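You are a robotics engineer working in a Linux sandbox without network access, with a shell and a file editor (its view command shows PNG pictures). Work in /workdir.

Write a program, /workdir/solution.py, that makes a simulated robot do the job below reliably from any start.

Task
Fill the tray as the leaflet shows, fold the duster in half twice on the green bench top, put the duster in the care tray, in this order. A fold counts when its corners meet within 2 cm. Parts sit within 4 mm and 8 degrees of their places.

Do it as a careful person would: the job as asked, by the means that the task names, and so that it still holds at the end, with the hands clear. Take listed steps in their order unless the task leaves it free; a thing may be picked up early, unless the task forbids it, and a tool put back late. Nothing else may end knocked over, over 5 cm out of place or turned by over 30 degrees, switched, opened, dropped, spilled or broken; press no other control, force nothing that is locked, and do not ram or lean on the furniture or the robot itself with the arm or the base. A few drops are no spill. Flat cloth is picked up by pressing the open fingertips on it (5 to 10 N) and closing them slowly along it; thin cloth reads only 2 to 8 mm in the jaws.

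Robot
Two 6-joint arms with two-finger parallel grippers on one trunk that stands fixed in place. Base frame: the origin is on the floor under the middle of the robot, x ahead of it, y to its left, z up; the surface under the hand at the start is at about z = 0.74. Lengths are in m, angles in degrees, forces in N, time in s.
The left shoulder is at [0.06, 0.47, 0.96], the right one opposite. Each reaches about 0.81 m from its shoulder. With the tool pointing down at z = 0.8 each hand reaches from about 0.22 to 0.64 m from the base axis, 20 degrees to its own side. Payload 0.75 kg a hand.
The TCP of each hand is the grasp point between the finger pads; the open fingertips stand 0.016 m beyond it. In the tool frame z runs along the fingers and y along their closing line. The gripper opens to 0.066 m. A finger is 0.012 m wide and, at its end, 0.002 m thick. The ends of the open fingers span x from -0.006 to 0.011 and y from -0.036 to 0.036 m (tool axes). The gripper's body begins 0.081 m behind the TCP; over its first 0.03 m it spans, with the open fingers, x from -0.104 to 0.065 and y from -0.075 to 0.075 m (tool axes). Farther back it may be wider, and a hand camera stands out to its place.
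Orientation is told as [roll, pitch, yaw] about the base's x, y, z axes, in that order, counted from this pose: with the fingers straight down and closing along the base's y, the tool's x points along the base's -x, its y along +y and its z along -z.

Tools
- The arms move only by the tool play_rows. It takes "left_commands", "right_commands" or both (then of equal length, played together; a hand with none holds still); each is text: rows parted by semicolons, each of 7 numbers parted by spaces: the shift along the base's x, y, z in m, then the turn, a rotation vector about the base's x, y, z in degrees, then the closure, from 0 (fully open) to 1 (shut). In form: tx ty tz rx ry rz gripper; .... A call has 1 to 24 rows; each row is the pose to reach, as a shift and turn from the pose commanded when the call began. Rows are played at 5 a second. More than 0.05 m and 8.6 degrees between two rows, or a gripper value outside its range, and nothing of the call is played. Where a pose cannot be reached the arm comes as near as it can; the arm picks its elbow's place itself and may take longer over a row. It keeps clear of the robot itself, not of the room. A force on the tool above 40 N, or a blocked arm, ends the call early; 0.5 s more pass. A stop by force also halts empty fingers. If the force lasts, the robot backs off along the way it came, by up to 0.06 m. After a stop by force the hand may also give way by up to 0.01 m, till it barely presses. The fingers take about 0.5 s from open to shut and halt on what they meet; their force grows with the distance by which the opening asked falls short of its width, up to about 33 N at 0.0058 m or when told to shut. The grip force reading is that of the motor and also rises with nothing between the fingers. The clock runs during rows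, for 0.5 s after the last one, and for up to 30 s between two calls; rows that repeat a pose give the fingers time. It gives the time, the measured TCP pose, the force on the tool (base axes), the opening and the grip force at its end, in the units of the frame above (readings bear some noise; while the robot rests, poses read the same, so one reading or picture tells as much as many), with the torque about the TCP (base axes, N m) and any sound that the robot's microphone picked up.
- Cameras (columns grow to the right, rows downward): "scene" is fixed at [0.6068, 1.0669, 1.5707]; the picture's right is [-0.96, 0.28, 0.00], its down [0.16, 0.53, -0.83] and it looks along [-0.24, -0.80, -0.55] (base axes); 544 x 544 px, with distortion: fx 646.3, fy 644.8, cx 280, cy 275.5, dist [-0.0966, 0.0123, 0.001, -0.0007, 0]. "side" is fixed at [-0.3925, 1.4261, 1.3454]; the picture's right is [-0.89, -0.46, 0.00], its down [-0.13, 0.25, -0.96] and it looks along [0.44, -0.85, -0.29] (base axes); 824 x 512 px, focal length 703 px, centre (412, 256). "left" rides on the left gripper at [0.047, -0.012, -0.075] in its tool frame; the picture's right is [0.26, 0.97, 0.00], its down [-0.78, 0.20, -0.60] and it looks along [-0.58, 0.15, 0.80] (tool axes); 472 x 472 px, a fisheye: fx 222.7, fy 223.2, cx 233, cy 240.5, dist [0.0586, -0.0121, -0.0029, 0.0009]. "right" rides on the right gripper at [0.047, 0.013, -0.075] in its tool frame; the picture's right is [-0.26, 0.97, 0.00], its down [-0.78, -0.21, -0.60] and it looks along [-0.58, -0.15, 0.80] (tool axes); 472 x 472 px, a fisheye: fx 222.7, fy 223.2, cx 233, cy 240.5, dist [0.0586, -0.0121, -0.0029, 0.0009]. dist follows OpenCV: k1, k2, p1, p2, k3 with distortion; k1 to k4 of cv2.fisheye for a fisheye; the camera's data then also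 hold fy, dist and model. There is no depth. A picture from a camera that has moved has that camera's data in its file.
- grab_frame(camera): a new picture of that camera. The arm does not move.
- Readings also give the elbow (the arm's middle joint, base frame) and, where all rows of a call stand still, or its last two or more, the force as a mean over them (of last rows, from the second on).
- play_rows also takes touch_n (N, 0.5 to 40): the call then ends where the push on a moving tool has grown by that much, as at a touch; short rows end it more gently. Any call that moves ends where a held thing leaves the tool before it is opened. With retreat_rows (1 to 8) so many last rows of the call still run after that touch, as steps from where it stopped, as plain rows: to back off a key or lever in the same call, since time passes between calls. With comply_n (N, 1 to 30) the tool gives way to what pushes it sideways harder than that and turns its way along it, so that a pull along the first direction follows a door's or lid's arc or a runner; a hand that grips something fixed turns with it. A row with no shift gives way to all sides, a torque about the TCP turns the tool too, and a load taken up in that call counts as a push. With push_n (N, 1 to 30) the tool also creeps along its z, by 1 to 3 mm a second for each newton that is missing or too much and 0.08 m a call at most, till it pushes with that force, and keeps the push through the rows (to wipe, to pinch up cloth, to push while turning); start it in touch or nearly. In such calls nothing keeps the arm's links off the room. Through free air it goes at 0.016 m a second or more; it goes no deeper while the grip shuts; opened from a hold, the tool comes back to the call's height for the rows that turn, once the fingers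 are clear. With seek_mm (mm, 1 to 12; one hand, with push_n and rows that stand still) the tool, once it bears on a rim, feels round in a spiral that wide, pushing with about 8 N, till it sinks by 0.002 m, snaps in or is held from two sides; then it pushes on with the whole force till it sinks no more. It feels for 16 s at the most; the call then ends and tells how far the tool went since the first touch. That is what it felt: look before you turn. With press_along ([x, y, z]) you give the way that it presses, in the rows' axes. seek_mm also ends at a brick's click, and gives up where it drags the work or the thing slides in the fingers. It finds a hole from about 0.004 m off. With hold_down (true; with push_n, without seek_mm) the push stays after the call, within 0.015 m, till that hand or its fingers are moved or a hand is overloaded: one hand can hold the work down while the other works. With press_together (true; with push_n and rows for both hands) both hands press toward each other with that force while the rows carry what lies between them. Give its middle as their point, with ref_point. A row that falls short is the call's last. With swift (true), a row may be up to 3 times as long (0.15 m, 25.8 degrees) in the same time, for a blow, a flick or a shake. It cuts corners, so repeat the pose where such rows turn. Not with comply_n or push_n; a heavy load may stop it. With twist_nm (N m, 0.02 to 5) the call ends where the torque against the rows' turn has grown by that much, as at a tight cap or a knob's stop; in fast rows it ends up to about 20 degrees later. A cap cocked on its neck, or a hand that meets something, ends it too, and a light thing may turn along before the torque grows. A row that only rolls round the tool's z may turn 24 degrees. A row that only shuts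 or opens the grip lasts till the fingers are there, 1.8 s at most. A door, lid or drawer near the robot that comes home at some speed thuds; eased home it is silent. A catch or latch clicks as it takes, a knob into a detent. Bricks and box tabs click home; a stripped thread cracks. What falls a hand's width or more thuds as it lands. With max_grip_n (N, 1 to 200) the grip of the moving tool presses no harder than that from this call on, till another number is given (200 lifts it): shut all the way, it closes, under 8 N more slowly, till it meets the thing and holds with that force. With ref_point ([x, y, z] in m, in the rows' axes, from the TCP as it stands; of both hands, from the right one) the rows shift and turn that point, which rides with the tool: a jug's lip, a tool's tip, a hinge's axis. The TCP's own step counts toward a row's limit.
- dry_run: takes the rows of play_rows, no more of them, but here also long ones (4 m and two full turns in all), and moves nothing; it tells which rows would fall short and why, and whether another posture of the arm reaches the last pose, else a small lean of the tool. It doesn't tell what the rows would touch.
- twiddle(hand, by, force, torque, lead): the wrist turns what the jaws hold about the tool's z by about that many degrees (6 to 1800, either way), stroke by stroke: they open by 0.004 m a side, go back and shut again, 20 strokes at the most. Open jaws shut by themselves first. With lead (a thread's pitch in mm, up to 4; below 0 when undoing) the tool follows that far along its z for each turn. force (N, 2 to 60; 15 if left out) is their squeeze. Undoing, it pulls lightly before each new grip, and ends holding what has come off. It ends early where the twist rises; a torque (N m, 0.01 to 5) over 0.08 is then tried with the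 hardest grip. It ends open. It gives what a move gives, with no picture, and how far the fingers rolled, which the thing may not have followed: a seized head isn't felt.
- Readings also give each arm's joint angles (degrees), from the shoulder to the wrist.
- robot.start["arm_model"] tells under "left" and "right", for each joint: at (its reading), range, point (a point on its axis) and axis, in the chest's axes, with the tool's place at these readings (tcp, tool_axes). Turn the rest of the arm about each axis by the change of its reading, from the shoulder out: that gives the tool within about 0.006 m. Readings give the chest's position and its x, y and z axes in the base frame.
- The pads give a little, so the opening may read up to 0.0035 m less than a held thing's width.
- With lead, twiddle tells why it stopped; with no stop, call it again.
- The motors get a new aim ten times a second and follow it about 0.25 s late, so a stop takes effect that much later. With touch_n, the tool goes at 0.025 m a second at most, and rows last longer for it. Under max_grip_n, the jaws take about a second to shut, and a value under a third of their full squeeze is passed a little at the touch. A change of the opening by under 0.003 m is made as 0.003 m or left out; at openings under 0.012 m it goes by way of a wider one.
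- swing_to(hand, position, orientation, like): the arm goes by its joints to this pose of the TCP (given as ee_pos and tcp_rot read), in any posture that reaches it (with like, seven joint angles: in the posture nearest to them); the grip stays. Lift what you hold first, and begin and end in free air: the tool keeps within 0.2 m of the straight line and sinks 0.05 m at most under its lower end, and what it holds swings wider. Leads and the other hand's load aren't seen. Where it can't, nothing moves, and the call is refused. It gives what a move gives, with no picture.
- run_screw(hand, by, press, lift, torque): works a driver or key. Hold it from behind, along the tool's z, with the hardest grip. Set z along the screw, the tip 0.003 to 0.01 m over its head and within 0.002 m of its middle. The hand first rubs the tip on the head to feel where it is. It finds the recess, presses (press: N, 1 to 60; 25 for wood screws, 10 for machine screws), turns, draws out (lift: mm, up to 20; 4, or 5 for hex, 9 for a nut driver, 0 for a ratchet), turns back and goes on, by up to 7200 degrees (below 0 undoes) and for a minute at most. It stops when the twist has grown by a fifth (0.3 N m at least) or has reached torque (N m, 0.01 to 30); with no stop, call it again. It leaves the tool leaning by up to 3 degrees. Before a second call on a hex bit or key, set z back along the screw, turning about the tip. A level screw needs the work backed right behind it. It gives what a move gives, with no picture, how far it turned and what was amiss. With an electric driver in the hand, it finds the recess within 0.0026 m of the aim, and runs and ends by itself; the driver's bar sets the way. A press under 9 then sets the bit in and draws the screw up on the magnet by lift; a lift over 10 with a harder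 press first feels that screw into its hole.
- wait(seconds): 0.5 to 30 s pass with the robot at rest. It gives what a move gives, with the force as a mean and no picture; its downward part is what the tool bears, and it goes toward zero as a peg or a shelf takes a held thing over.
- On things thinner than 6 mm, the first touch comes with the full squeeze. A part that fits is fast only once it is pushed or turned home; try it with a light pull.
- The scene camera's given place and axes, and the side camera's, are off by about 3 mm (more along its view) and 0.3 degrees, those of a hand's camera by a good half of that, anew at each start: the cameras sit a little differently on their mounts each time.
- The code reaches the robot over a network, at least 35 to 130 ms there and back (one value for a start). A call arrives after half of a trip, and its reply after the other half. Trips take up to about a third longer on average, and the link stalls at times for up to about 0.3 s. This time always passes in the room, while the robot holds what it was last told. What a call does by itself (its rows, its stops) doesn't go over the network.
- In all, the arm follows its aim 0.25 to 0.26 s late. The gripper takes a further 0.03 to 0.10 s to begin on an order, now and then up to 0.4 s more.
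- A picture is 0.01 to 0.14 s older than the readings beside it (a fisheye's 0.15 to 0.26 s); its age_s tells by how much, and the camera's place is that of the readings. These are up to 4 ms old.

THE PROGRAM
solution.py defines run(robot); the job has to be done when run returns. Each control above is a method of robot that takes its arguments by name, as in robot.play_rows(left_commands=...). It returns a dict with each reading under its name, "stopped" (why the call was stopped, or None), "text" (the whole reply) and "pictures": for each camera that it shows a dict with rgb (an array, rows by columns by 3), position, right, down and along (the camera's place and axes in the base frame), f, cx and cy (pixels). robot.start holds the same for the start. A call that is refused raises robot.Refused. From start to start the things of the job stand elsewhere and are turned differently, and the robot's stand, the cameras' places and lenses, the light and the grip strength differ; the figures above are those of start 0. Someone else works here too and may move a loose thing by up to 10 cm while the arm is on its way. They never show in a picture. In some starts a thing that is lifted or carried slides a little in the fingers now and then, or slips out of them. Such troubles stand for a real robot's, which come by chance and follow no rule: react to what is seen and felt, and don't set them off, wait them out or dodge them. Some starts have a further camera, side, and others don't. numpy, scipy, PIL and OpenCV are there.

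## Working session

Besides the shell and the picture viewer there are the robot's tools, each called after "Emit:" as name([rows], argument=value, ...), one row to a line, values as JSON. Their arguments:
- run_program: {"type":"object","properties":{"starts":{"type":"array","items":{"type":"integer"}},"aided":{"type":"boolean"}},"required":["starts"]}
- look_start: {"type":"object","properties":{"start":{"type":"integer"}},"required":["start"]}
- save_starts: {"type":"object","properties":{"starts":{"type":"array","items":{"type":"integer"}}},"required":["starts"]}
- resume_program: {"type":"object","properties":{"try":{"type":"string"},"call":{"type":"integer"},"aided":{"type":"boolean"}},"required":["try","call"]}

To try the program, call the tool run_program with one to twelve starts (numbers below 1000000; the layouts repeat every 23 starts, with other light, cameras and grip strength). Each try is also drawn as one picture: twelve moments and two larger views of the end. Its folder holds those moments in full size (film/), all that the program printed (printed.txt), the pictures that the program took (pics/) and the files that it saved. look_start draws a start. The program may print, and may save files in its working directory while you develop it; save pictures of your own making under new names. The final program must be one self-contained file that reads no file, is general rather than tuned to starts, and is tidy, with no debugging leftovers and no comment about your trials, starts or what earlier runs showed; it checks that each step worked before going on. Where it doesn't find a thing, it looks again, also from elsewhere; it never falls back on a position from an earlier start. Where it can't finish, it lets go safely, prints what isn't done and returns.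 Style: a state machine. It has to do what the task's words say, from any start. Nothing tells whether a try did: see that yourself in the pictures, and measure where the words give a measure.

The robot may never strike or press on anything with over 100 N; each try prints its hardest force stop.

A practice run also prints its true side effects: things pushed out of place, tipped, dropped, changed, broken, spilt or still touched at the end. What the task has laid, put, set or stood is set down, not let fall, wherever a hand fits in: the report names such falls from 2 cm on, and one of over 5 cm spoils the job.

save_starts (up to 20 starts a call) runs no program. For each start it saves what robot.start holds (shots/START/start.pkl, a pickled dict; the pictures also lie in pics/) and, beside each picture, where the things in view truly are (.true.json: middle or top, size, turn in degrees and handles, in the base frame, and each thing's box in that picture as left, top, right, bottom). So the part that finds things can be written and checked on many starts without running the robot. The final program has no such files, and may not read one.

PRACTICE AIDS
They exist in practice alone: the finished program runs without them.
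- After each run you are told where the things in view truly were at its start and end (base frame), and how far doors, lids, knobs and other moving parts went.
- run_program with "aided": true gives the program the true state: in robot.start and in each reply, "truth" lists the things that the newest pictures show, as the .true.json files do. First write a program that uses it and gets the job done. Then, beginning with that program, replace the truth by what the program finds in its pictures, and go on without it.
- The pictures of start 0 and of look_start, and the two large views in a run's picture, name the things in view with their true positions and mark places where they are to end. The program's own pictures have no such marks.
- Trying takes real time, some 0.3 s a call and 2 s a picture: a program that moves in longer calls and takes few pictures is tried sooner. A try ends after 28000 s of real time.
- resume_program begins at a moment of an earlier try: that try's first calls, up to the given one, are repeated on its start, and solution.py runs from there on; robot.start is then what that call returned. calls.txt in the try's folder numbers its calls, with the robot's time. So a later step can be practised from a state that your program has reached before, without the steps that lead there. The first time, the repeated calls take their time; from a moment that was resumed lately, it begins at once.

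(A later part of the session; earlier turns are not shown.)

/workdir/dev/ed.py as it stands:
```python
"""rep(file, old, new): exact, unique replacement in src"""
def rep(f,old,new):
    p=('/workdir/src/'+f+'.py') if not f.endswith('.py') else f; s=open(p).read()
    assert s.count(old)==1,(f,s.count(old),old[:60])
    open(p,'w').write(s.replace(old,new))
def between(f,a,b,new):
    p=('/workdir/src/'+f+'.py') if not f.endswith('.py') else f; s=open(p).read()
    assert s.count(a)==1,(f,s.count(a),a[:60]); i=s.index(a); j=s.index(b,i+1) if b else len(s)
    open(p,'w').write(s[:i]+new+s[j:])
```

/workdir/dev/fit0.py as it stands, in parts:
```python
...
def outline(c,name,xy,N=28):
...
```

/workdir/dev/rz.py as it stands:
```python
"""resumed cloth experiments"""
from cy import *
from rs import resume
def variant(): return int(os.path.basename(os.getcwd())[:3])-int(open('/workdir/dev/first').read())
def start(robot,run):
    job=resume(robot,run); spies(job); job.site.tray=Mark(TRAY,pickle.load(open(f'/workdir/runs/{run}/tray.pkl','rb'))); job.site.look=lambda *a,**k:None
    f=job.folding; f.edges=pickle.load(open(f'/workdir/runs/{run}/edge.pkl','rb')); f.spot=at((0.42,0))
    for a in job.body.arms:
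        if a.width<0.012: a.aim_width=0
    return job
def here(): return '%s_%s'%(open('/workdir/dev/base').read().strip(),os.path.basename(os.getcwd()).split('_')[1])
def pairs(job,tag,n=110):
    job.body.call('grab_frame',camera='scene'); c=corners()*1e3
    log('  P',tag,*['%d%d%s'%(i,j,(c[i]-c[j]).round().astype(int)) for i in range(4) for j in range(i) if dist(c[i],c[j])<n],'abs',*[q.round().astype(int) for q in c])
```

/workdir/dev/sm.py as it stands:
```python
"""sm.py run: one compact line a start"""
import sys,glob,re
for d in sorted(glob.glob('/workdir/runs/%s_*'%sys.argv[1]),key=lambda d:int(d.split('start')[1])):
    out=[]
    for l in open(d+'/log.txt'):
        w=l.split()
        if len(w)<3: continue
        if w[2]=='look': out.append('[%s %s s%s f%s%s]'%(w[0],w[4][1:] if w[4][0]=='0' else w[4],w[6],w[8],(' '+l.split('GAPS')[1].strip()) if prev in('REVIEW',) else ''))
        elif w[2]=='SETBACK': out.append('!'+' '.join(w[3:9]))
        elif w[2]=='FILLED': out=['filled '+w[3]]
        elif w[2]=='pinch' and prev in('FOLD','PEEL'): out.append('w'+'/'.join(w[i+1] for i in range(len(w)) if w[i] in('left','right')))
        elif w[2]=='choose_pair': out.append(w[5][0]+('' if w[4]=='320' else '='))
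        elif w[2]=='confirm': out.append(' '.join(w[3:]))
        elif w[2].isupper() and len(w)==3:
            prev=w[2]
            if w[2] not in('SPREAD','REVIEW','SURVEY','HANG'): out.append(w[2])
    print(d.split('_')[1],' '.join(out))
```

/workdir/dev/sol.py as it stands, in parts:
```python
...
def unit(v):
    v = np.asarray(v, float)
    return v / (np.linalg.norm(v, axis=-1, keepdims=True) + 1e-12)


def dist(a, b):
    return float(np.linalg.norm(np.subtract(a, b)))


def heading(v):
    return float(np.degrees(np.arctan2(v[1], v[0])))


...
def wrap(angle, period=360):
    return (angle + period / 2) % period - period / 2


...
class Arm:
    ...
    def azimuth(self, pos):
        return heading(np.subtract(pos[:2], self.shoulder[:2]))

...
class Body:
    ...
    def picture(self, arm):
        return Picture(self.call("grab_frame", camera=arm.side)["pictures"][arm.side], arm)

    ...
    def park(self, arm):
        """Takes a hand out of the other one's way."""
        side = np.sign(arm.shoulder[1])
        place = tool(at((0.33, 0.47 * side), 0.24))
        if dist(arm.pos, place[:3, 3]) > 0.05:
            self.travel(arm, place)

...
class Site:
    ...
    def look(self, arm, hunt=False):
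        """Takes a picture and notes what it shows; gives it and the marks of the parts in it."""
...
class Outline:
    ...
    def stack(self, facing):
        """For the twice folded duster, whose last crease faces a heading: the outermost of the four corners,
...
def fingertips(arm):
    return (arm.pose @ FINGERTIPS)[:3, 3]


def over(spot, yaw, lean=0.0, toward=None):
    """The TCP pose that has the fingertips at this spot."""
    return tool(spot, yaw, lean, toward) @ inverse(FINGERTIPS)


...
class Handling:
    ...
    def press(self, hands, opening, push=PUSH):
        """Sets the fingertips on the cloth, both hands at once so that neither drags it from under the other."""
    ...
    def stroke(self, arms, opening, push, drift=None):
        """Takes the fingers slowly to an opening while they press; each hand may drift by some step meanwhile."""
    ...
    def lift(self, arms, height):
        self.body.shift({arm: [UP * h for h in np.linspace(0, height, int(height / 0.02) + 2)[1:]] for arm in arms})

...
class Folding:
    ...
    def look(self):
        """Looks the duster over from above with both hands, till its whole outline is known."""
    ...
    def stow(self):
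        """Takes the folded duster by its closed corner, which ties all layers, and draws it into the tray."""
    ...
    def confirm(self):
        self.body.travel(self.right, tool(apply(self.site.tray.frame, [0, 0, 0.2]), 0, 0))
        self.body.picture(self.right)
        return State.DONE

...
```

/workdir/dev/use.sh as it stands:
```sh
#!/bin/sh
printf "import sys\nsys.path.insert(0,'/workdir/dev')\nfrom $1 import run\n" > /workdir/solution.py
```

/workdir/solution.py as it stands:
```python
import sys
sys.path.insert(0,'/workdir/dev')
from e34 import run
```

```bash
cd /workdir/dev; cat > e35.py <<'E'
from rz import *
def squeeze(job,corner,step,inset,gain,push=8):
    f=job.folding; b=job.body; h=f.hands; L=b.left
    inward=unit(np.cross(step,UP)); inward*=np.sign(inward@(f.outline.middle-corner))
    spot=corner+step/2+inset*inward; op=dist(step,0)*1.0+0.002
    hand=over(spot,L.azimuth(spot)+wrap(heading(step)-90-L.azimuth(spot),180),10)
    h.press({L:hand},op,push); log('tips',fingertips(L)*1e3,'aim',spot*1e3,'w',L.width*1e3); pairs(job,'pressed'); b.picture(L)
    h.stroke([L],max(0,op-gain*dist(step,0)),push); log('w',L.width*1e3); pairs(job,'closed'); b.picture(L)
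    if L.width<0.006: h.stroke([L],0.008,push)
    h.lift([L],0.05); pairs(job,'lifted')
def run(robot):
    job=start(robot,here()); f=job.folding; f.folds=2; v=variant(); f.spot=at((f.front+0.13,0))
    for k in range(2):
        o=f.look(); corner,step,br=o.stack(0); log('stack',corner*1e3,step*1e3,br*1e3); pairs(job,'before')
        if dist(step,0)<0.009: break
        job.body.park(job.body.right)
        squeeze(job,corner,step,0.008,0.8)
E
echo 080 > base; echo 81 > first; ./use.sh e35
```

```text
(no output)
```

Emit:
resume_program(try="080_start6", call=205, aided=true)

```text
start 6: the program ran to its end; ended at 423 s after 36 calls; force stops 0; side effects: none; picture: runs/081_start6/film.png
truly, at the start (base frame, m): wax tin middle [0.418, 0.379, 0.755], turned -168.0 degrees; oil bottle middle [0.374, 0.233, 0.782], turned -178.0 degrees; cork sanding block middle [0.435, 0.025, 0.757], turned -112.0 degrees; filler stick middle [0.338, 0.16, 0.766], turned 67.0 degrees; filler stick middle [0.353, 0.394, 0.766], turned 33.0 degrees; duster middle [0.563, 0.243, 0.76], its own corners [[0.524, 0.363, 0.741], [0.524, 0.259, 0.746], [0.654, 0.138, 0.741], [0.562, 0.267, 0.788]], 19% lying open; green bench top top [0.608, -0.05, 0.74], turned -90.0 degrees; care tray top [0.391, -0.375, 0.744], turned -90.0 degrees; care tray middle [0.428, -0.375, 0.755], turned -90.0 degrees; leaflet middle [0.76, -0.155, 0.873], turned -90.0 degrees
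truly, at the end (base frame, m): wax tin middle [0.494, 0.752, 0.755], turned -154.0 degrees; oil bottle middle [0.293, 0.744, 0.782], turned -141.0 degrees; cork sanding block middle [0.429, 0.751, 0.757], turned -60.0 degrees; filler stick middle [0.39, 0.748, 0.766], turned 115.0 degrees; filler stick middle [0.347, 0.75, 0.766], turned 50.0 degrees; duster middle [0.355, 0.004, 0.744], its own corners [[0.275, 0.06, 0.743], [0.285, 0.074, 0.741], [0.29, 0.075, 0.741], [0.287, 0.068, 0.741]], 27% lying open; green bench top top [0.608, -0.05, 0.74], turned -90.0 degrees; care tray top [0.391, -0.375, 0.744], turned -90.0 degrees; care tray middle [0.428, -0.375, 0.755], turned -90.0 degrees
truly, parts that move: sample box lid flap turns from 90 (shut) to 0 (open) degrees: 0 at the start, 0 to 0 on the way, 0 at the end; sample box right lid wing turns from 90 (shut) to 0 (open) degrees: 0 at the start, 0 to 0 on the way, 0 at the end; sample box lid turns from 90 (shut) to 0 (open) degrees: 0 at the start, 0 to 0 on the way, 0 at the end; sample box left lid wing turns from 90 (shut) to 0 (open) degrees: 0 at the start, 0 to 0 on the way, 0 at the end
```

```bash
cd /workdir/runs; cat 081*/log.txt
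```

```text
3 376   TRUE look ('(276 57 746) (287 75 742) (289 73 743) (291 72 741)', 0.27, 0.759)
3 376    look area 0.28 stray 12 fit 22 sides [144. 139. 148. 147.] diag [204. 205.] front 229 quad [288. -80. 437. -81. 439.  73. 273.  72.] GAPS 10:21 20:21 21:3 30:22 31:5 32:3
3 376 stack [275.9847  49.2288 740.    ] [15.9753 23.2366  0.    ] 153.32433927804607
4 376   P before 10[11 18 -4] 20[13 16 -3] 21[ 2 -2  1] 30[15 15 -5] 31[ 4 -3 -1] 32[ 2 -1 -2] abs [276  57 746] [287  75 742] [289  73 743] [291  72 741]
5 380    press [291.  56.]-35/10
8 388    come_down [ 1.0234 -0.2906  1.4726 -0.2838 -0.0018  0.2909]
12 393 tips [292.1336  54.7435 743.4334] aim [290.5647  56.3148 740.    ] w 30.200000000000003
13 393   P pressed 10[13 18  0] 20[14 16  1] 21[ 1 -2  1] 30[16 15  0] 31[ 3 -3  0] 32[ 2 -1 -1] abs [276  55 740] [289  73 740] [290  71 741] [292  70 740]
15 399 w 7.3
16 399   P closed 10[0 2 0] 20[3 0 1] 21[ 3 -2  1] 30[ 4 -1  0] 31[ 4 -3  0] 32[ 1 -1 -1] abs [284  62 740] [284  64 740] [287  62 741] [288  61 740]
19 401   P lifted 10[ 7  9 -1] 20[7 6 2] 21[ 0 -3  3] 30[ 9  5 -1] 31[ 2 -4  0] 32[ 2 -1 -3] abs [277  63 743] [284  72 742] [284  69 745] [286  68 742]
22 404   TRUE look ('(277 63 743) (284 72 742) (284 69 745) (286 68 742)', 0.26, 0.759)
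22 404    look area 0.28 stray 7 fit 16 sides [145. 140. 146. 147.] diag [205. 203.] front 229 quad [286. -82. 437. -77. 433.  79. 273.  68.] GAPS 10:11 20:9 21:4 30:10 31:4 32:4
22 404 stack [277.8155  55.2604 740.    ] [ 8.5167 13.0722  0.    ] 153.1326540929974
23 404   P before 10[ 7  9 -1] 20[7 6 2] 21[ 0 -3  3] 30[ 9  5 -1] 31[ 2 -4  0] 32[ 2 -1 -3] abs [277  63 743] [284  72 742] [284  69 745] [286  68 742]
24 408    press [289.  57.]-33/10
26 414    come_down [ 0.8855 -0.5956 -1.8348  0.1846  0.0233  0.3319]
28 416 tips [290.1569  55.7705 744.2534] aim [288.7767  57.4295 740.    ] w 17.5
29 416   P pressed 10[ 7 10  0] 20[9 8 1] 21[ 2 -2  1] 30[9 5 0] 31[ 2 -5  0] 32[ 0 -3 -1] abs [278  62 740] [285  72 740] [287  70 741] [287  67 740]
31 420 w 0.0
32 420   P closed 10[6 9 0] 20[11 10  1] 21[5 1 1] 30[8 4 0] 31[ 2 -5  0] 32[-3 -6 -1] abs [277  57 740] [283  66 740] [288  67 741] [285  61 740]
36 423   P lifted 10[10 14 -2] 20[15 15 -2] 21[5 1 0] 30[12  8 -2] 31[ 2 -6  0] 32[-3 -7  0] abs [275  60 743] [285  74 741] [290  75 741] [287  68 741]
```

```bash
cd /workdir/dev; cp ../runs/080_start6/{cal,tray,edge}.pkl ../runs/081_start6/; cat t46.py; H=0.115 python t43.py 080s6:204 080s5:230 080s2:386 080s1:249 080s1:482 080s5:495 080s12:304 080s18:468 080s22:326 080s22:585; ls /workdir/dev/a.png /workdir/a.png
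```

```text
"""stack measures against truth: t46.py run:call ..."""
from t42 import *
def getlook(a):
    run,n=a.split(':'); r,s=run.split('s'); st,L=calls(f'{r}_start{s}'); arms={h:Arm(h,st) for h in('left','right')}
    for h,(e,c) in pickle.load(open(f'/workdir/runs/{r}_start{s}/cal.pkl','rb')).items(): arms[h].errors,arms[h].camera_shift=e,c
    pics=[]
    for i,(name,k,rep) in enumerate(L[:int(n)+1]):
        if 'left_ee_pos' in rep:
            for x in arms.values(): x.read(rep)
        if i+1>=int(n): pics.append(Picture(rep['pictures'][k['camera']],arms[k['camera']])); c=np.array([t for t in rep['truth'] if t['name']=='duster'][0]['own_corners'])
    return pics,c
if __name__=='__main__':
  for a in sys.argv[1:]:
    pics,c=getlook(a); o=Outline(pics[:1]); o2=Outline(pics)
    p,q=o.side(90); F=pose(q,turn(UP*heading(p-q))); loc=lambda P:((P[:,:2]-F[:2,3])@F[:2,:2])
    R=loc(o.ring); x,y=R.T; near=R[(x<0.05)&(y>-0.06)]
    pick=lambda S,ang:S[(S@along(ang)[:2]).argmax()]
    A=pick(near,110); B=pick(near,160); R2=loc(o2.ring); x2,y2=R2.T
    xr=np.median(x2[(x2<0.04)&(np.abs(y2+0.115)<0.012)]); xl=np.median(x[(x<0.04)&(np.abs(y+0.035)<0.01)]); far=np.median(x[(x>0.1)&(np.abs(y+0.035)<0.015)])
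    w=-np.min(y2[(x2<xr+0.05)]); G=np.linalg.norm(c[:,None]-c,axis=2).max()
    print(a,'G %.0f'%(G*1e3),'A',(A*1e3).round(),'B',(B*1e3).round(),'xr %.0f xl %.0f len %.0f w %.0f'%(xr*1e3,xl*1e3,(far-B[0])*1e3,w*1e3),'true',*[(v*1e3).round() for v in loc(c)])
/workdir/dev/a.pngls: cannot access '/workdir/a.png': No such file or directory
```

View /workdir/dev/a.png

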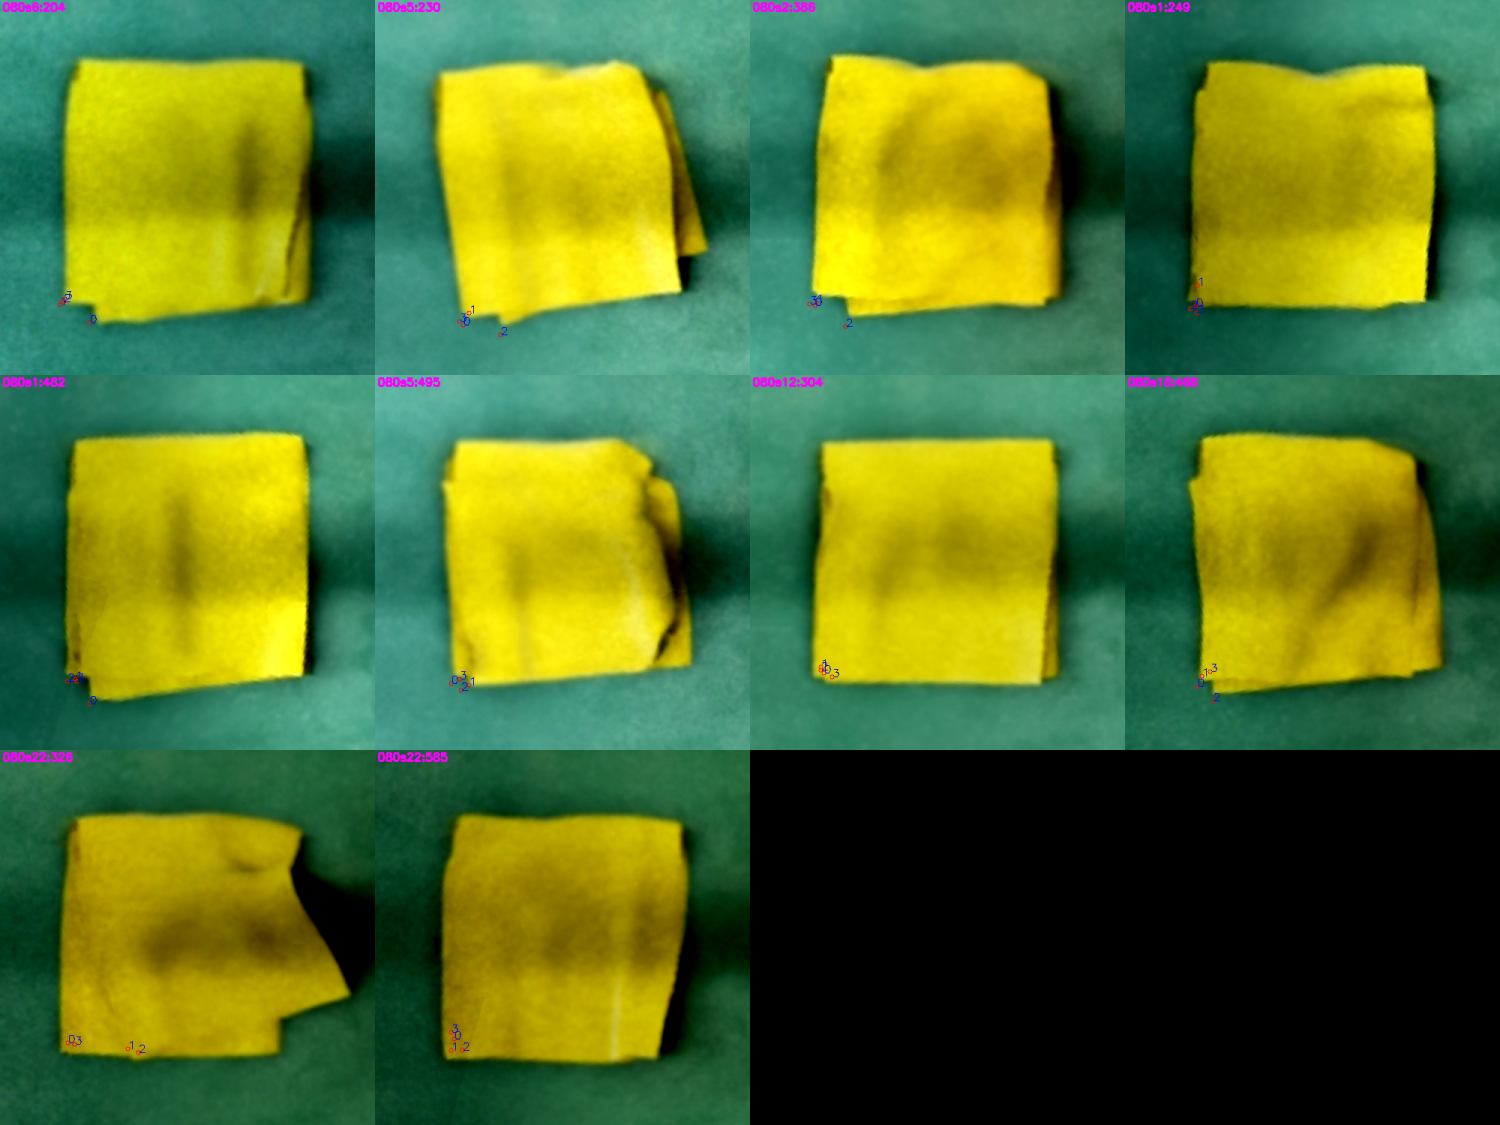

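```bash
cd /workdir/dev; cat > e35.py <<'E'
from rz import *
def squeeze(job,corner,step,inset,more,gain,push=8):
    f=job.folding; b=job.body; h=f.hands; L=b.left
    inward=unit(np.cross(step,UP)); inward*=np.sign(inward@(f.outline.middle-corner))
    spot=corner+step/2+inset*inward; op=dist(step,0)+more
    hand=over(spot,L.azimuth(spot)+wrap(heading(step)-90-L.azimuth(spot),180),10)
    h.press({L:hand},op,push); log('tips',fingertips(L)*1e3,'aim',spot*1e3,'w',L.width*1e3); pairs(job,'pressed'); b.picture(L)
    h.stroke([L],max(0,op-gain*dist(step,0)),push); log('w',L.width*1e3); pairs(job,'closed'); b.picture(L)
    h.lift([L],0.05); pairs(job,'lifted')
def run(robot):
    job=start(robot,here()); f=job.folding; f.folds=2; v=variant(); f.spot=at((f.front+0.13,0))
    o=f.look(); corner,step,br=o.stack(0); log('stack',corner*1e3,step*1e3,br*1e3); pairs(job,'before')
    job.body.park(job.body.right)
    squeeze(job,corner,step,*[None,(0.008,0.002,0.8),(0.014,0.018,1.25)][v])
    f.look(); f.stow(); pairs(job,'stowed'); f.confirm()
E
```

```text
(no output)
```

Emit:
resume_program(try="080_start6", call=205, aided=true)

```text
start 6: the program ran to its end; ended at 453 s after 45 calls; force stops 0; side effects: none; picture: runs/082_start6/film.png
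truly, at the start (base frame, m): wax tin middle [0.418, 0.379, 0.755], turned -168.0 degrees; oil bottle middle [0.374, 0.233, 0.782], turned -178.0 degrees; cork sanding block middle [0.435, 0.025, 0.757], turned -112.0 degrees; filler stick middle [0.338, 0.16, 0.766], turned 67.0 degrees; filler stick middle [0.353, 0.394, 0.766], turned 33.0 degrees; duster middle [0.563, 0.243, 0.76], its own corners [[0.524, 0.363, 0.741], [0.524, 0.259, 0.746], [0.654, 0.138, 0.741], [0.562, 0.267, 0.788]], 19% lying open; green bench top top [0.608, -0.05, 0.74], turned -90.0 degrees; care tray top [0.391, -0.375, 0.744], turned -90.0 degrees; care tray middle [0.428, -0.375, 0.755], turned -90.0 degrees; leaflet middle [0.76, -0.155, 0.873], turned -90.0 degrees
truly, at the end (base frame, m): wax tin middle [0.494, 0.752, 0.755], turned -154.0 degrees; oil bottle middle [0.293, 0.744, 0.782], turned -141.0 degrees; cork sanding block middle [0.429, 0.751, 0.757], turned -60.0 degrees; filler stick middle [0.39, 0.748, 0.766], turned 115.0 degrees; filler stick middle [0.347, 0.75, 0.766], turned 50.0 degrees; duster middle [0.418, -0.368, 0.748], its own corners [[0.356, -0.291, 0.751], [0.371, -0.28, 0.749], [0.369, -0.287, 0.75], [0.372, -0.281, 0.747]], 26% lying open; green bench top top [0.608, -0.05, 0.74], turned -90.0 degrees; care tray top [0.391, -0.375, 0.744], turned -90.0 degrees; care tray middle [0.428, -0.375, 0.755], turned -90.0 degrees; leaflet middle [0.76, -0.155, 0.873], turned -90.0 degrees
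```

Emit:
resume_program(try="080_start6", call=205, aided=true)

```text
start 6: the program ran to its end; ended at 461 s after 52 calls; force stops 0; side effects: none; picture: runs/083_start6/film.png
truly, at the start (base frame, m): wax tin middle [0.418, 0.379, 0.755], turned -168.0 degrees; oil bottle middle [0.374, 0.233, 0.782], turned -178.0 degrees; cork sanding block middle [0.435, 0.025, 0.757], turned -112.0 degrees; filler stick middle [0.338, 0.16, 0.766], turned 67.0 degrees; filler stick middle [0.353, 0.394, 0.766], turned 33.0 degrees; duster middle [0.563, 0.243, 0.76], its own corners [[0.524, 0.363, 0.741], [0.524, 0.259, 0.746], [0.654, 0.138, 0.741], [0.562, 0.267, 0.788]], 19% lying open; green bench top top [0.608, -0.05, 0.74], turned -90.0 degrees; care tray top [0.391, -0.375, 0.744], turned -90.0 degrees; care tray middle [0.428, -0.375, 0.755], turned -90.0 degrees; leaflet middle [0.76, -0.155, 0.873], turned -90.0 degrees
truly, at the end (base frame, m): wax tin middle [0.494, 0.752, 0.755], turned -154.0 degrees; oil bottle middle [0.293, 0.744, 0.782], turned -141.0 degrees; cork sanding block middle [0.429, 0.751, 0.757], turned -60.0 degrees; filler stick middle [0.39, 0.748, 0.766], turned 115.0 degrees; filler stick middle [0.347, 0.75, 0.766], turned 50.0 degrees; duster middle [0.414, -0.375, 0.748], its own corners [[0.348, -0.302, 0.757], [0.357, -0.295, 0.753], [0.349, -0.314, 0.756], [0.36, -0.291, 0.746]], 26% lying open; green bench top top [0.608, -0.05, 0.74], turned -90.0 degrees; care tray top [0.391, -0.375, 0.744], turned -90.0 degrees; care tray middle [0.428, -0.375, 0.755], turned -90.0 degrees; leaflet middle [0.76, -0.155, 0.873], turned -90.0 degrees
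```

```bash
cd /workdir/runs; cat 082*/log.txt 083*/log.txt | grep -v TRUE; ls -ld --time-style=full-iso 08[23]*/log.txt 08[23]*/calls.txt
```

```text
3 376    look area 0.28 stray 12 fit 22 sides [144. 139. 148. 147.] diag [204. 205.] front 229 quad [288. -80. 437. -81. 439.  74. 272.  72.] GAPS 10:21 20:21 21:3 30:22 31:5 32:3
3 376 stack [276.5319  50.7629 740.    ] [15.3692 21.2978  0.    ] 153.38115851714196
4 376   P before 10[11 18 -4] 20[13 16 -3] 21[ 2 -2  1] 30[15 15 -5] 31[ 4 -3 -1] 32[ 2 -1 -2] abs [276  57 746] [287  75 742] [289  73 743] [291  72 741]
5 380    press [291.  57.]-36/10
8 388    come_down [ 0.0961 -0.8104  1.4715 -0.0824 -0.0659  0.2317]
10 390 tips [291.8038  54.9624 743.8459] aim [290.7038  56.7304 740.    ] w 28.299999999999997
11 390   P pressed 10[13 18  0] 20[14 16  1] 21[ 1 -2  1] 30[16 16  0] 31[ 3 -2  0] 32[ 2  0 -1] abs [276  55 740] [289  73 740] [290  71 741] [292  71 740]
13 393 w 6.7
14 393   P closed 10[-1  4  0] 20[1 1 1] 21[ 2 -3  1] 30[3 1 0] 31[ 4 -3  0] 32[ 2  0 -1] abs [284  62 740] [283  66 740] [285  63 741] [287  63 740]
17 394   P lifted 10[ 8 11 -2] 20[9 8 0] 21[ 1 -3  2] 30[11  8 -3] 31[ 3 -3 -1] 32[ 2  0 -3] abs [275  62 744] [283  73 742] [284  70 744] [286  70 741]
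20 398    look area 0.28 stray 8 fit 18 sides [144. 140. 148. 146.] diag [205. 203.] front 229 quad [286. -82. 436. -77. 433.  78. 272.  68.] GAPS 10:14 20:12 21:4 30:14 31:4 32:4
23 408    press [416. -58.]47/15
26 415    come_down [ 0.0503 -1.2746 -0.7442 -0.2294  0.0849 -0.1435]
35 438    stroke 6.3
37 440    pinch right 2.5 [412. -61. 751.] GAPS 10:15 20:13 21:4 30:15 31:4 32:3
42 450   P stowed 10[15 11 -2] 20[13  4 -1] 21[-2 -7  1] 30[16 10 -4] 31[ 1 -1 -2] 32[ 3  6 -3] abs [ 356 -291  751] [ 371 -280  749] [ 369 -287  750] [ 372 -281  747]
45 453    confirm GAPS 10:19 20:14 21:7 30:19 31:2 32:7
3 376    look area 0.28 stray 12 fit 22 sides [145. 139. 148. 147.] diag [204. 205.] front 229 quad [288. -80. 437. -81. 439.  74. 272.  72.] GAPS 10:21 20:21 21:3 30:22 31:5 32:3
3 376 stack [275.8885  48.9186 740.    ] [15.9485 23.2919  0.    ] 153.36989738894096
4 376   P before 10[11 18 -4] 20[13 16 -3] 21[ 2 -2  1] 30[15 15 -5] 31[ 4 -3 -1] 32[ 2 -1 -2] abs [276  57 746] [287  75 742] [289  73 743] [291  72 741]
5 380    press [295.  53.]-34/10
8 388    come_down [ 0.0373  0.15    0.6498 -0.1823 -0.1866  0.1074]
17 399 tips [296.0566  50.2821 743.0176] aim [295.4143  52.655  740.    ] w 46.0
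18 399   P pressed 10[13 18 -3] 20[14 15 -1] 21[ 1 -3  2] 30[16 15 -3] 31[ 3 -3  0] 32[ 2  0 -2] abs [276  54 744] [289  72 741] [290  69 743] [292  69 741]
20 402 w 9.0
21 402   P closed 10[ 2  8 -6] 20[ 2  9 -2] 21[0 1 4] 30[  3   6 -10] 31[ 1 -2 -4] 32[ 1 -3 -8] abs [284  54 753] [286  62 747] [286  63 751] [287  60 743]
24 404   P lifted 10[ 5  8 -5] 20[15  4 33] 21[10 -4 38] 30[  5   7 -10] 31[ 0 -1 -5] 32[-10   3 -43] abs [276  64 752] [281  72 747] [291  68 785] [281  71 742]
27 408    look area 0.27 stray 6 fit 12 sides [145. 141. 145. 146.] diag [206. 202.] front 229 quad [278. -80. 430. -78. 429.  77. 274.  68.] GAPS 10:13 20:17 21:6 30:14 31:6 32:10
30 418    press [410. -59.]46/15
32 422    come_down [ 1.2567  0.1839 -0.5934 -0.0599 -0.3782  0.2994]
42 446    stroke 6.0
44 447    pinch right 2.5 [406. -63. 751.] GAPS 10:14 20:13 21:5 30:14 31:4 32:8
49 458   P stowed 10[ 9  7 -4] 20[  1 -12  -1] 21[ -8 -19   3] 30[ 12  11 -11] 31[ 3  4 -7] 32[ 11  23 -10] abs [ 348 -302  757] [ 357 -295  753] [ 349 -314  756] [ 360 -291  746]
52 460    confirm GAPS 10:12 20:12 21:21 30:20 31:9 32:27
-rw-r--r-- 1 agent agent 5400 1970-01-01 00:00:00.000000000 +0000 082_start6/calls.txt
-rw-r--r-- 1 agent agent 2061 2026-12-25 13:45:33.717387551 +0000 082_start6/log.txt
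-rw-r--r-- 1 agent agent 5554 1970-01-01 00:00:00.000000000 +0000 083_start6/calls.txt
-rw-r--r-- 1 agent agent 2076 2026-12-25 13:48:37.533394269 +0000 083_start6/log.txt
```

```bash
cd /workdir/dev; python sm.py 079 | cut -c1-1100; cat p80.py | head -120; ls ../runs/079_start1 ; ls *.bak ../src/*.bak old* 2>/dev/null
```

```text
start1 [59 .19 s35 f227] DRAG [84 .24 s39 f173] b !right hand out of reach, approached !stopped in row 4 (left hand): [101 .24 s34 f191] f [128 .44 s21 f147] f [160 .49 s36 f187] b [193 .94 s13 f29] f= [220 1.01 s5 f7] SMOOTH [230 1.03 s5 f8] FOLD w2.3/2.1 [256 .50 s7 f10 10:5 32:5] SLIDE [274 .50 s7 f12 10:5 32:4] FOLD w2.3/2.3 [301 .27 s8 f20 10:26 20:15 21:16 30:8 31:29 32:21] PEEL w1.8 [326 .53 s31 f185] DRAG
start2 [56 .23 s19 f188] DRAG [83 .35 s27 f160] f [112 .43 s13 f183] b= [142 .93 s23 f17] f= [166 .99 s15 f12] SMOOTH [175 1.01 s18 f8] SMOOTH [185 1.01 s18 f8] SMOOTH [196 1.01 s21 f9] b= [221 .96 s12 f13] SMOOTH [231 1.00 s13 f11] SMOOTH [241 .99 s14 f10] SMOOTH [251 1.00 s14 f10] f= !the fingers missed the duster [272 1.00 s14 f12] SMOOTH [283 1.01 s10 f12] SMOOTH [294 1.01 s11 f13] SMOOTH [303 1.02 s11 f10] f= [324 1.01 s13 f14] SMOOTH [334 1.02 s11 f14] SMOOTH [344 1.01 s15 f14] SMOOTH [354 1.02 s13 f13] DRAG
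start4 [59 .20 s20 f197] DRAG [82 .29 s33 f217] f [111 .47 s30 f198] b [143 .50 s20 f138] DRAG [165 .46 s30 f133] f [191 .72 s22 f111] b= [219 .86 s26 f31] f= [243 .88 s23 f33] b= [268 .88 s20 f37] f= [288 .89 s22 f27] b= [314 .87 s17 f29] DRAG
start5 [59 .22 s16 f210] DRAG [86 .31 s16 f241] f= [115 .56 s14 f116] DRAG !the fingers missed the duster [133 .56 s13 f115] DRAG [149 .31 s22 f128] f [178 .50 s13 f233] b [209 .93 s24 f23] f= [238 .96 s15 f33] b= [263 .87 s28 f41] f= [289 .91 s13 f27] b= [323 .90 s8 f29] DRAG !the fingers missed the duster
start6 [56 .22 s30 f202] DRAG [79 .29 s18 f218] f [110 .48 s13 f167] b [143 .81 s22 f56] f= [170 1.00 s4 f14] SMOOTH [179 1.04 s4 f11] SMOOTH [189 1.03 s4 f11] FOLD w2.0/2.0 [218 .52 s4 f9 10:5 32:3] SLIDE [235 .50 s11 f13 10:5 32:4] FOLD w2.5/2.5 [262 .27 s5 f18 10:2 20:11 21:12 30:5 31:4 32:15] PEEL w2.5 [283 .27 s20 f168] f [314 .23 s21 f189] f
start7 [59 .24 s25 f188] DRAG [79 .23 s29 f157] f [109 .59 s21 f115] b= [138 .95 s13 f18] f= [166 .99 s7 f13] SMOOTH [175 1.03 s4 f9] FOLD w1.9/1.9 [201 .52 s5 f7 10:2 32:3] SLIDE [220 .51 s5 f9 10:2 32:1] FOLD w2.5/3.4 [245 .26 s8 f9 10:3 20:5 21:3 30:2 31:3 32:3] PEEL w2.1 [266 .31 s20 f218] b [296 .50 s21 f168] f [320 .31 s24 f150] f
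start12 [59 .21 s21 f205] DRAG [81 .36 s19 f245] f= [108 .80 s15 f83] b= [137 .97 s13 f8] f= [166 1.04 s5 f11] FOLD w1.9/2.4 [194 .49 s6 f12 21:8 30:8] SLIDE [210 .49 s11 f9 21:7 30:8] FOLD w2.7/2.4 [237 .25 s10 f6 10:5 20:10 21:9 30:12 31:16 32:18] PEEL w3.2 [259 .33 s24 f208] f [291 .43 s20 f118] b= [318 .91 s14 f32] f=
start16 [56 .23 s24 f205] DRAG [77 .34 s36 f201] f [105 .44 s15 f195] b [134 .84 s11 f42] f= [159 .91 s9 f46] b= [190 .92 s14 f18] f= [220 1.00 s4 f10] FOLD w2.2/2.2 [249 .53 s9 f24 21:13 30:31] SLIDE [267 .52 s10 f19 21:13 30:31] FOLD w2.4/2.4 [301 .29 s13 f19 10:14 20:16 21:18 30:28 31:23 32:19] PEEL w2.2
start18 [59 .22 s32 f205] DRAG [88 .40 s30 f182] b [121 .38 s20 f185] f [149 .53 s23 f152] b [186 .87 s23 f45] f= [212 1.02 s6 f9] SMOOTH [222 1.04 s5 f9] FOLD w1.9/1.9 !right hand out of reach, approached [252 .52 s4 f8 21:4 30:8] SLIDE [269 .52 s5 f10 21:4 30:8] FOLD w2.5/2.9 [296 .27 s9 f21 10:11 20:29 21:20 30:5 31:7 32:26] PEEL w2.4 [317 .30 s16 f167] f
start20 [56 .21 s19 f204] DRAG [77 .40 s18 f168] f [103 .43 s21 f247] b [138 .91 s22 f46] f= [165 .94 s24 f34] b= [196 .88 s24 f42] f= [221 .94 s31 f28] b= [250 .79 s14 f44] DRAG [270 .29 s17 f170] f [303 .39 s16 f201] f [330 .39 s24 f172] b
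start21 [59 .27 s20 f203] DRAG [84 .35 s23 f186] f [113 .37 s1000 f284] b= [137 .99 s5 f14] SMOOTH [147 1.04 s4 f8] SMOOTH [158 1.05 s3 f9] FOLD w1.8/1.8 [183 .54 s7 f15 21:23 30:7] SLIDE [199 .54 s6 f15 21:23 30:6] FOLD w2.8/2.3 !stopped in row 4 (left hand): [232 .26 s8 f15 10:20 20:5 21:20 30:5 31:16 32:6] PEEL !the fingers missed the duster [246 .26 s10 f142] f !the fingers missed the duster [273 .26 s11 f144] f !the fingers missed the duster [300 .26 s12 f146] DRAG [326 .16 s11 f193] DRAG !the fingers missed the duster
start22 [59 .20 s28 f189] DRAG [82 .30 s25 f184] f [114 .36 s21 f159] b [148 .48 s29 f257] f= [176 .98 s3 f15] SMOOTH [185 1.04 s3 f9] FOLD w16.8/2.5 [213 .52 s7 f17 21:7 30:19] SLIDE [231 .46 s25 f29 21:7 30:13] FOLD !the duster no longer lies as [239 .46 s26 f29 21:7 30:13] FOLD !the duster no longer lies as [247 .46 s26 f29 21:7 30:13] FOLD !the duster no longer lies as [255 .46 s26 f29 21:7 30:13] FOLD !the duster no longer lies as [263 .46 s26 f29 21:7 30:13] FOLD !the duster no longer lies as [271 .46 s27 f29 21:7 30:13] FOLD !the duster no longer lies as [279 .46 s27 f29 21:7 30:13] FOLD !the duster no longer lies as [287 .46 s26 f29 21:7 30:13] FOLD !the duster no longer lies as [295 .46 s26 f29 21:7 30:13] FOLD !the duster no longer lies as [303 .46 s26 f29 21:7 30:13] FOLD !the duster no longer lies as [311 .46 s26 f29 21:7 30:13] FOLD !the duster no longer lies as [319 .46 s26 f29 21:7 30:13] FOLD !the duster no longer lies as [327 .46 s26 f29 21:7 30:13] FOLD !the duster no longer lies as [335 .46 s26 f29 21:7 30:13] FOLD !the duster no longer lies as [343 .46 s27 f29 21:
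from ed import *
# --- handling
rep('s4b_handling','''class Handling:
    """The ways''','''def clash(one, other):
    """Whether the grippers' bodies would touch in these two poses."""
    low, high = np.array([-0.104, -0.075, -0.14]), np.array([0.065, 0.075, -0.081])
    box = np.stack(np.meshgrid(*np.linspace(low, high, 6).T), axis=-1).reshape(-1, 3)
    points = apply(inverse(one) @ other, box)
    return bool(((points > low - 0.01) & (points < high + 0.01)).all(axis=1).any())


class Handling:
    """The ways''')
between('s4b_handling','    def draw_apart(','    def slide(','''    def set_on(self, hands):
        """Sets the shut fingertips on the cloth."""
        body = self.body
        body.go({arm: [raised(arm.pose, 0.1), (shifted(hand, UP * 0.06), 0.004), shifted(hand, UP * 0.015)] for arm, hand in hands.items()}, rest=1)
        if len(hands) == 1:
            body.come_down(*next((arm, shifted(hand, UP * 0.012)) for arm, hand in hands.items()), within=0.0015, tries=3)
        body.shift({arm: [(hand[:3, 3] - arm.pos) * share for share in (0.5, 1)] for arm, hand in hands.items()})
        body.shift({arm: [np.zeros(3)] * 5 for arm in hands}, push_n=8, press_along=DOWN)

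    def draw_apart(self, hands, length):
        """Draws the cloth longer between the fingertips of both hands."""
        one, other = hands
        self.set_on(hands)
        across = fingertips(one) - fingertips(other)
        for _ in range(4):
            slack = length + dist(across, 0) - dist(fingertips(one), fingertips(other))
            if slack < 0.002:
                break
            steps = np.outer([0.3, 0.6, 1, 1], unit(across) * slack / 2)
            self.body.shift({one: steps, other: -steps}, push_n=8, press_along=DOWN)
        self.lift(hands, 0.06)

    def nudge(self, arm, hand, step):
        """Shifts the cloth under one hand's fingertips by a small step."""
        self.set_on({arm: hand})
        goal = fingertips(arm) + step
        for _ in range(4):
            miss = (goal - fingertips(arm)) * [1, 1, 0]
            if dist(miss, 0) < 0.003:
                break
            self.body.shift({arm: np.outer([0.3, 0.6, 1, 1], miss)}, push_n=8, press_along=DOWN)
        self.lift([arm], 0.06)

''')
# --- outline
between('s3b_outline','    def cuts(','    def measure(','''    def stack(self, facing):
        """For the twice folded duster, whose last crease faces a heading: the outermost of the four corners,
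        the step from there to where it belongs, and the breadth of the open end."""
        start, end = self.side(facing + 90)
        frame = pose(end, turn(UP * heading(start - end)))
        x, y = (local := (self.ring - frame[:2, 3]) @ frame[:2, :2]).T
        near = local[(x < 0.05) & (y > -0.06)]
        inner, outer = (near[(near @ along(way)[:2]).argmax()] for way in (110, 160))
        length = np.median(x[(x > 0.1) & (np.abs(y + 0.035) < 0.015)]) - outer[0]
        step = inner - outer if dist(inner, outer) > 0.011 else max(0.0, length - 0.147) * np.array([1, 0.3])
        return apply(frame, np.r_[outer, 0]), frame[:3, :2] @ step, -y[x < outer[0] + 0.06].min()

''')
between('s3b_outline','\n    def corner(self, guess','','')
rep('s4_parts','    REVIEW = auto()\n','    REVIEW = auto()\n    TIDY = auto()\n')
rep('s9_main','State.REVIEW: folding.review,','State.REVIEW: folding.review, State.TIDY: folding.tidy,')
# --- folding
between('s5_cloth','    LAY_FORTH =','\n    def __init__','''    LAY_FORTH = [(-0.03, 0.33), (-0.03, 0.17), (0.07, 0.16), (0.18, 0.08), (0.245, 0.025), (0.275, 0.008)]
    LAY_BACK = [(0.34, 0.32), (0.345, 0.265), (0.24, 0.195), (0.16, 0.12), (0.09, 0.04), (0.06, 0.008)]
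    FOLDS = [((0.014, 0.014), (15, 15), 10), ((0.014, 0.016), (22, 36), 10)]   # each hand's inset and lean; the push
''')
rep('s5_cloth','        self.smoothed = self.hangs = 0\n','        self.smoothed = self.hangs = self.reviews = 0\n')
rep('s5_cloth','outline.sides.min() > 0.272 and','outline.sides.min() > 0.281 and')
rep('s5_cloth','if outline.sides.min() > 0.262 and self.smoothed < 3:','if outline.sides.min() > (0.255, 0.274, 0.278, 1)[self.smoothed]:')
between('s5_cloth','            hands = {self.left: self.corner_pinch(self.left, a, b)','    def choose_tip','''            pinches = {self.left: self.corner_pinch(self.left, a, b), self.right: self.corner_pinch(self.right, b, a)}
            if worth > 0.015 and all(pinches.values()) and not clash(*(hand for hand, _ in pinches.values())):
                whole = self.outline.area > 0.6 * SIDE ** 2 or (self.outline.bow(a, b) < 0.015 and 0.9 < dist(a.pos, b.pos) / SIDE < 1.05)
                beyond = np.cross(self.outline.middle - b.pos, unit(a.pos - b.pos))[2] > 0.04
                self.plan = pinches, SIDE - 0.02 if whole else 0.32, beyond
                return State.HANG
        return None

    def corner_pinch(self, arm, tip, other):
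        """The pose for a pinch at a tip, and the turn that leaves it untwisted on the way to the other; None if out of reach.

        At a true corner the ridge is to run toward the other hand: the duster then hangs flat, and flaps fall open."""
        half = np.sign(wrap(tip.inward - heading(other.pos - tip.pos))) * min(tip.angles[1] / 2, 45)
        edge, flank = tip.inward - half, tip.inward + half
        spot = tip.pos + (0.029 * along(flank) + 0.012 * along(edge) if abs(half) > 32 else 0.028 * along(tip.inward))
        hand = self.level(arm, spot, flank if abs(half) > 32 else tip.inward)
        return None if hand is None or spot[0] < self.front + 0.012 else (hand, wrap(-90 * np.sign(arm.shoulder[1]) - edge))

''')
rep('s5_cloth','[0.45, 0.85, 1.05, 1.15]','[0.55, 0.85, 1.05, 1.15]')
rep('s5_cloth','self.take({arm: hand}, 0.04, 7)','self.take({arm: hand}, 0.04, 8)')
between('s5_cloth','        self.take({arm: pinches[arm][0] for arm in arms}','    def slide(','''        self.take({arm: pinches[arm][0] for arm in arms}, 0.042, 10 if self.outline.area > 0.6 * SIDE ** 2 else 8)
        self.spot = self.place
        across = fingertips(self.left) - fingertips(self.right)
        start, span, turned = fingertips(self.right) + across / 2, dist(across[:2], 0), wrap(90 - heading(across))
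        first = {arm: arm.azimuth(arm.pos) + wrap(heading(arm.pose[:3, 1]) - 90 - arm.azimuth(arm.pos)) for arm in arms}
        last = {arm: side * np.clip(side * (first[arm] + pinches[arm][1]), -92, 15) for arm, side in self.both()}

        def paths(course):
            for lean in (0, 12, 24, 36):
                ways = {arm: [self.leaning(arm, middle + side * span / 2 * along(90 - turned * (1 - share)), first[arm] + share * (last[arm] - first[arm]), lean)
                              for middle, share in course] for arm, side in self.both()}
                if not any(map(clash, *ways.values())):
                    break
            return ways

        span = min(span, most)
        top = at((self.front + (0.2 if beyond else 0.08), self.spot[1]), 0.33)
        self.hands.carry(paths([(start + UP * 0.12, 0)] + [(at(start, 0.26) * (1 - s) + top * s, s) for s in (0.25, 0.5, 0.75, 1)]), step=0.03)
        span = self.hands.stretch(most)
        self.spot = self.spot + [0, max(0, span - 0.26) / 2, 0]
        lay = paths([(at((self.front + x, self.spot[1]), height), 1) for x, height in (self.LAY_BACK if beyond else self.LAY_FORTH)])
        flat = {arm: self.level(arm, apply(lay[arm][-1], FINGERTIPS[:3, 3]), last[arm] + 90) for arm in arms}
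        flat = {arm: lay[arm][-1] if hand is None or dist(offset(hand, lay[arm][-1])[3:], 0) > 45 else hand for arm, hand in flat.items()}
        self.hands.carry(lay if clash(*flat.values()) else {arm: lay[arm][:-1] + [flat[arm]] for arm in arms}, step=0.025)
        self.held = [fingertips(arm) for arm in arms]
        self.hands.level(arms, 6)
        outward = {arm: np.array([-1 if beyond else 1, side, 0]) for arm, side in self.both()}
cal.pkl
calls.pkl
calls.txt
edge.pkl
film
film.png
log.txt
pics
printed.txt
solution.py
tray.pkl
```

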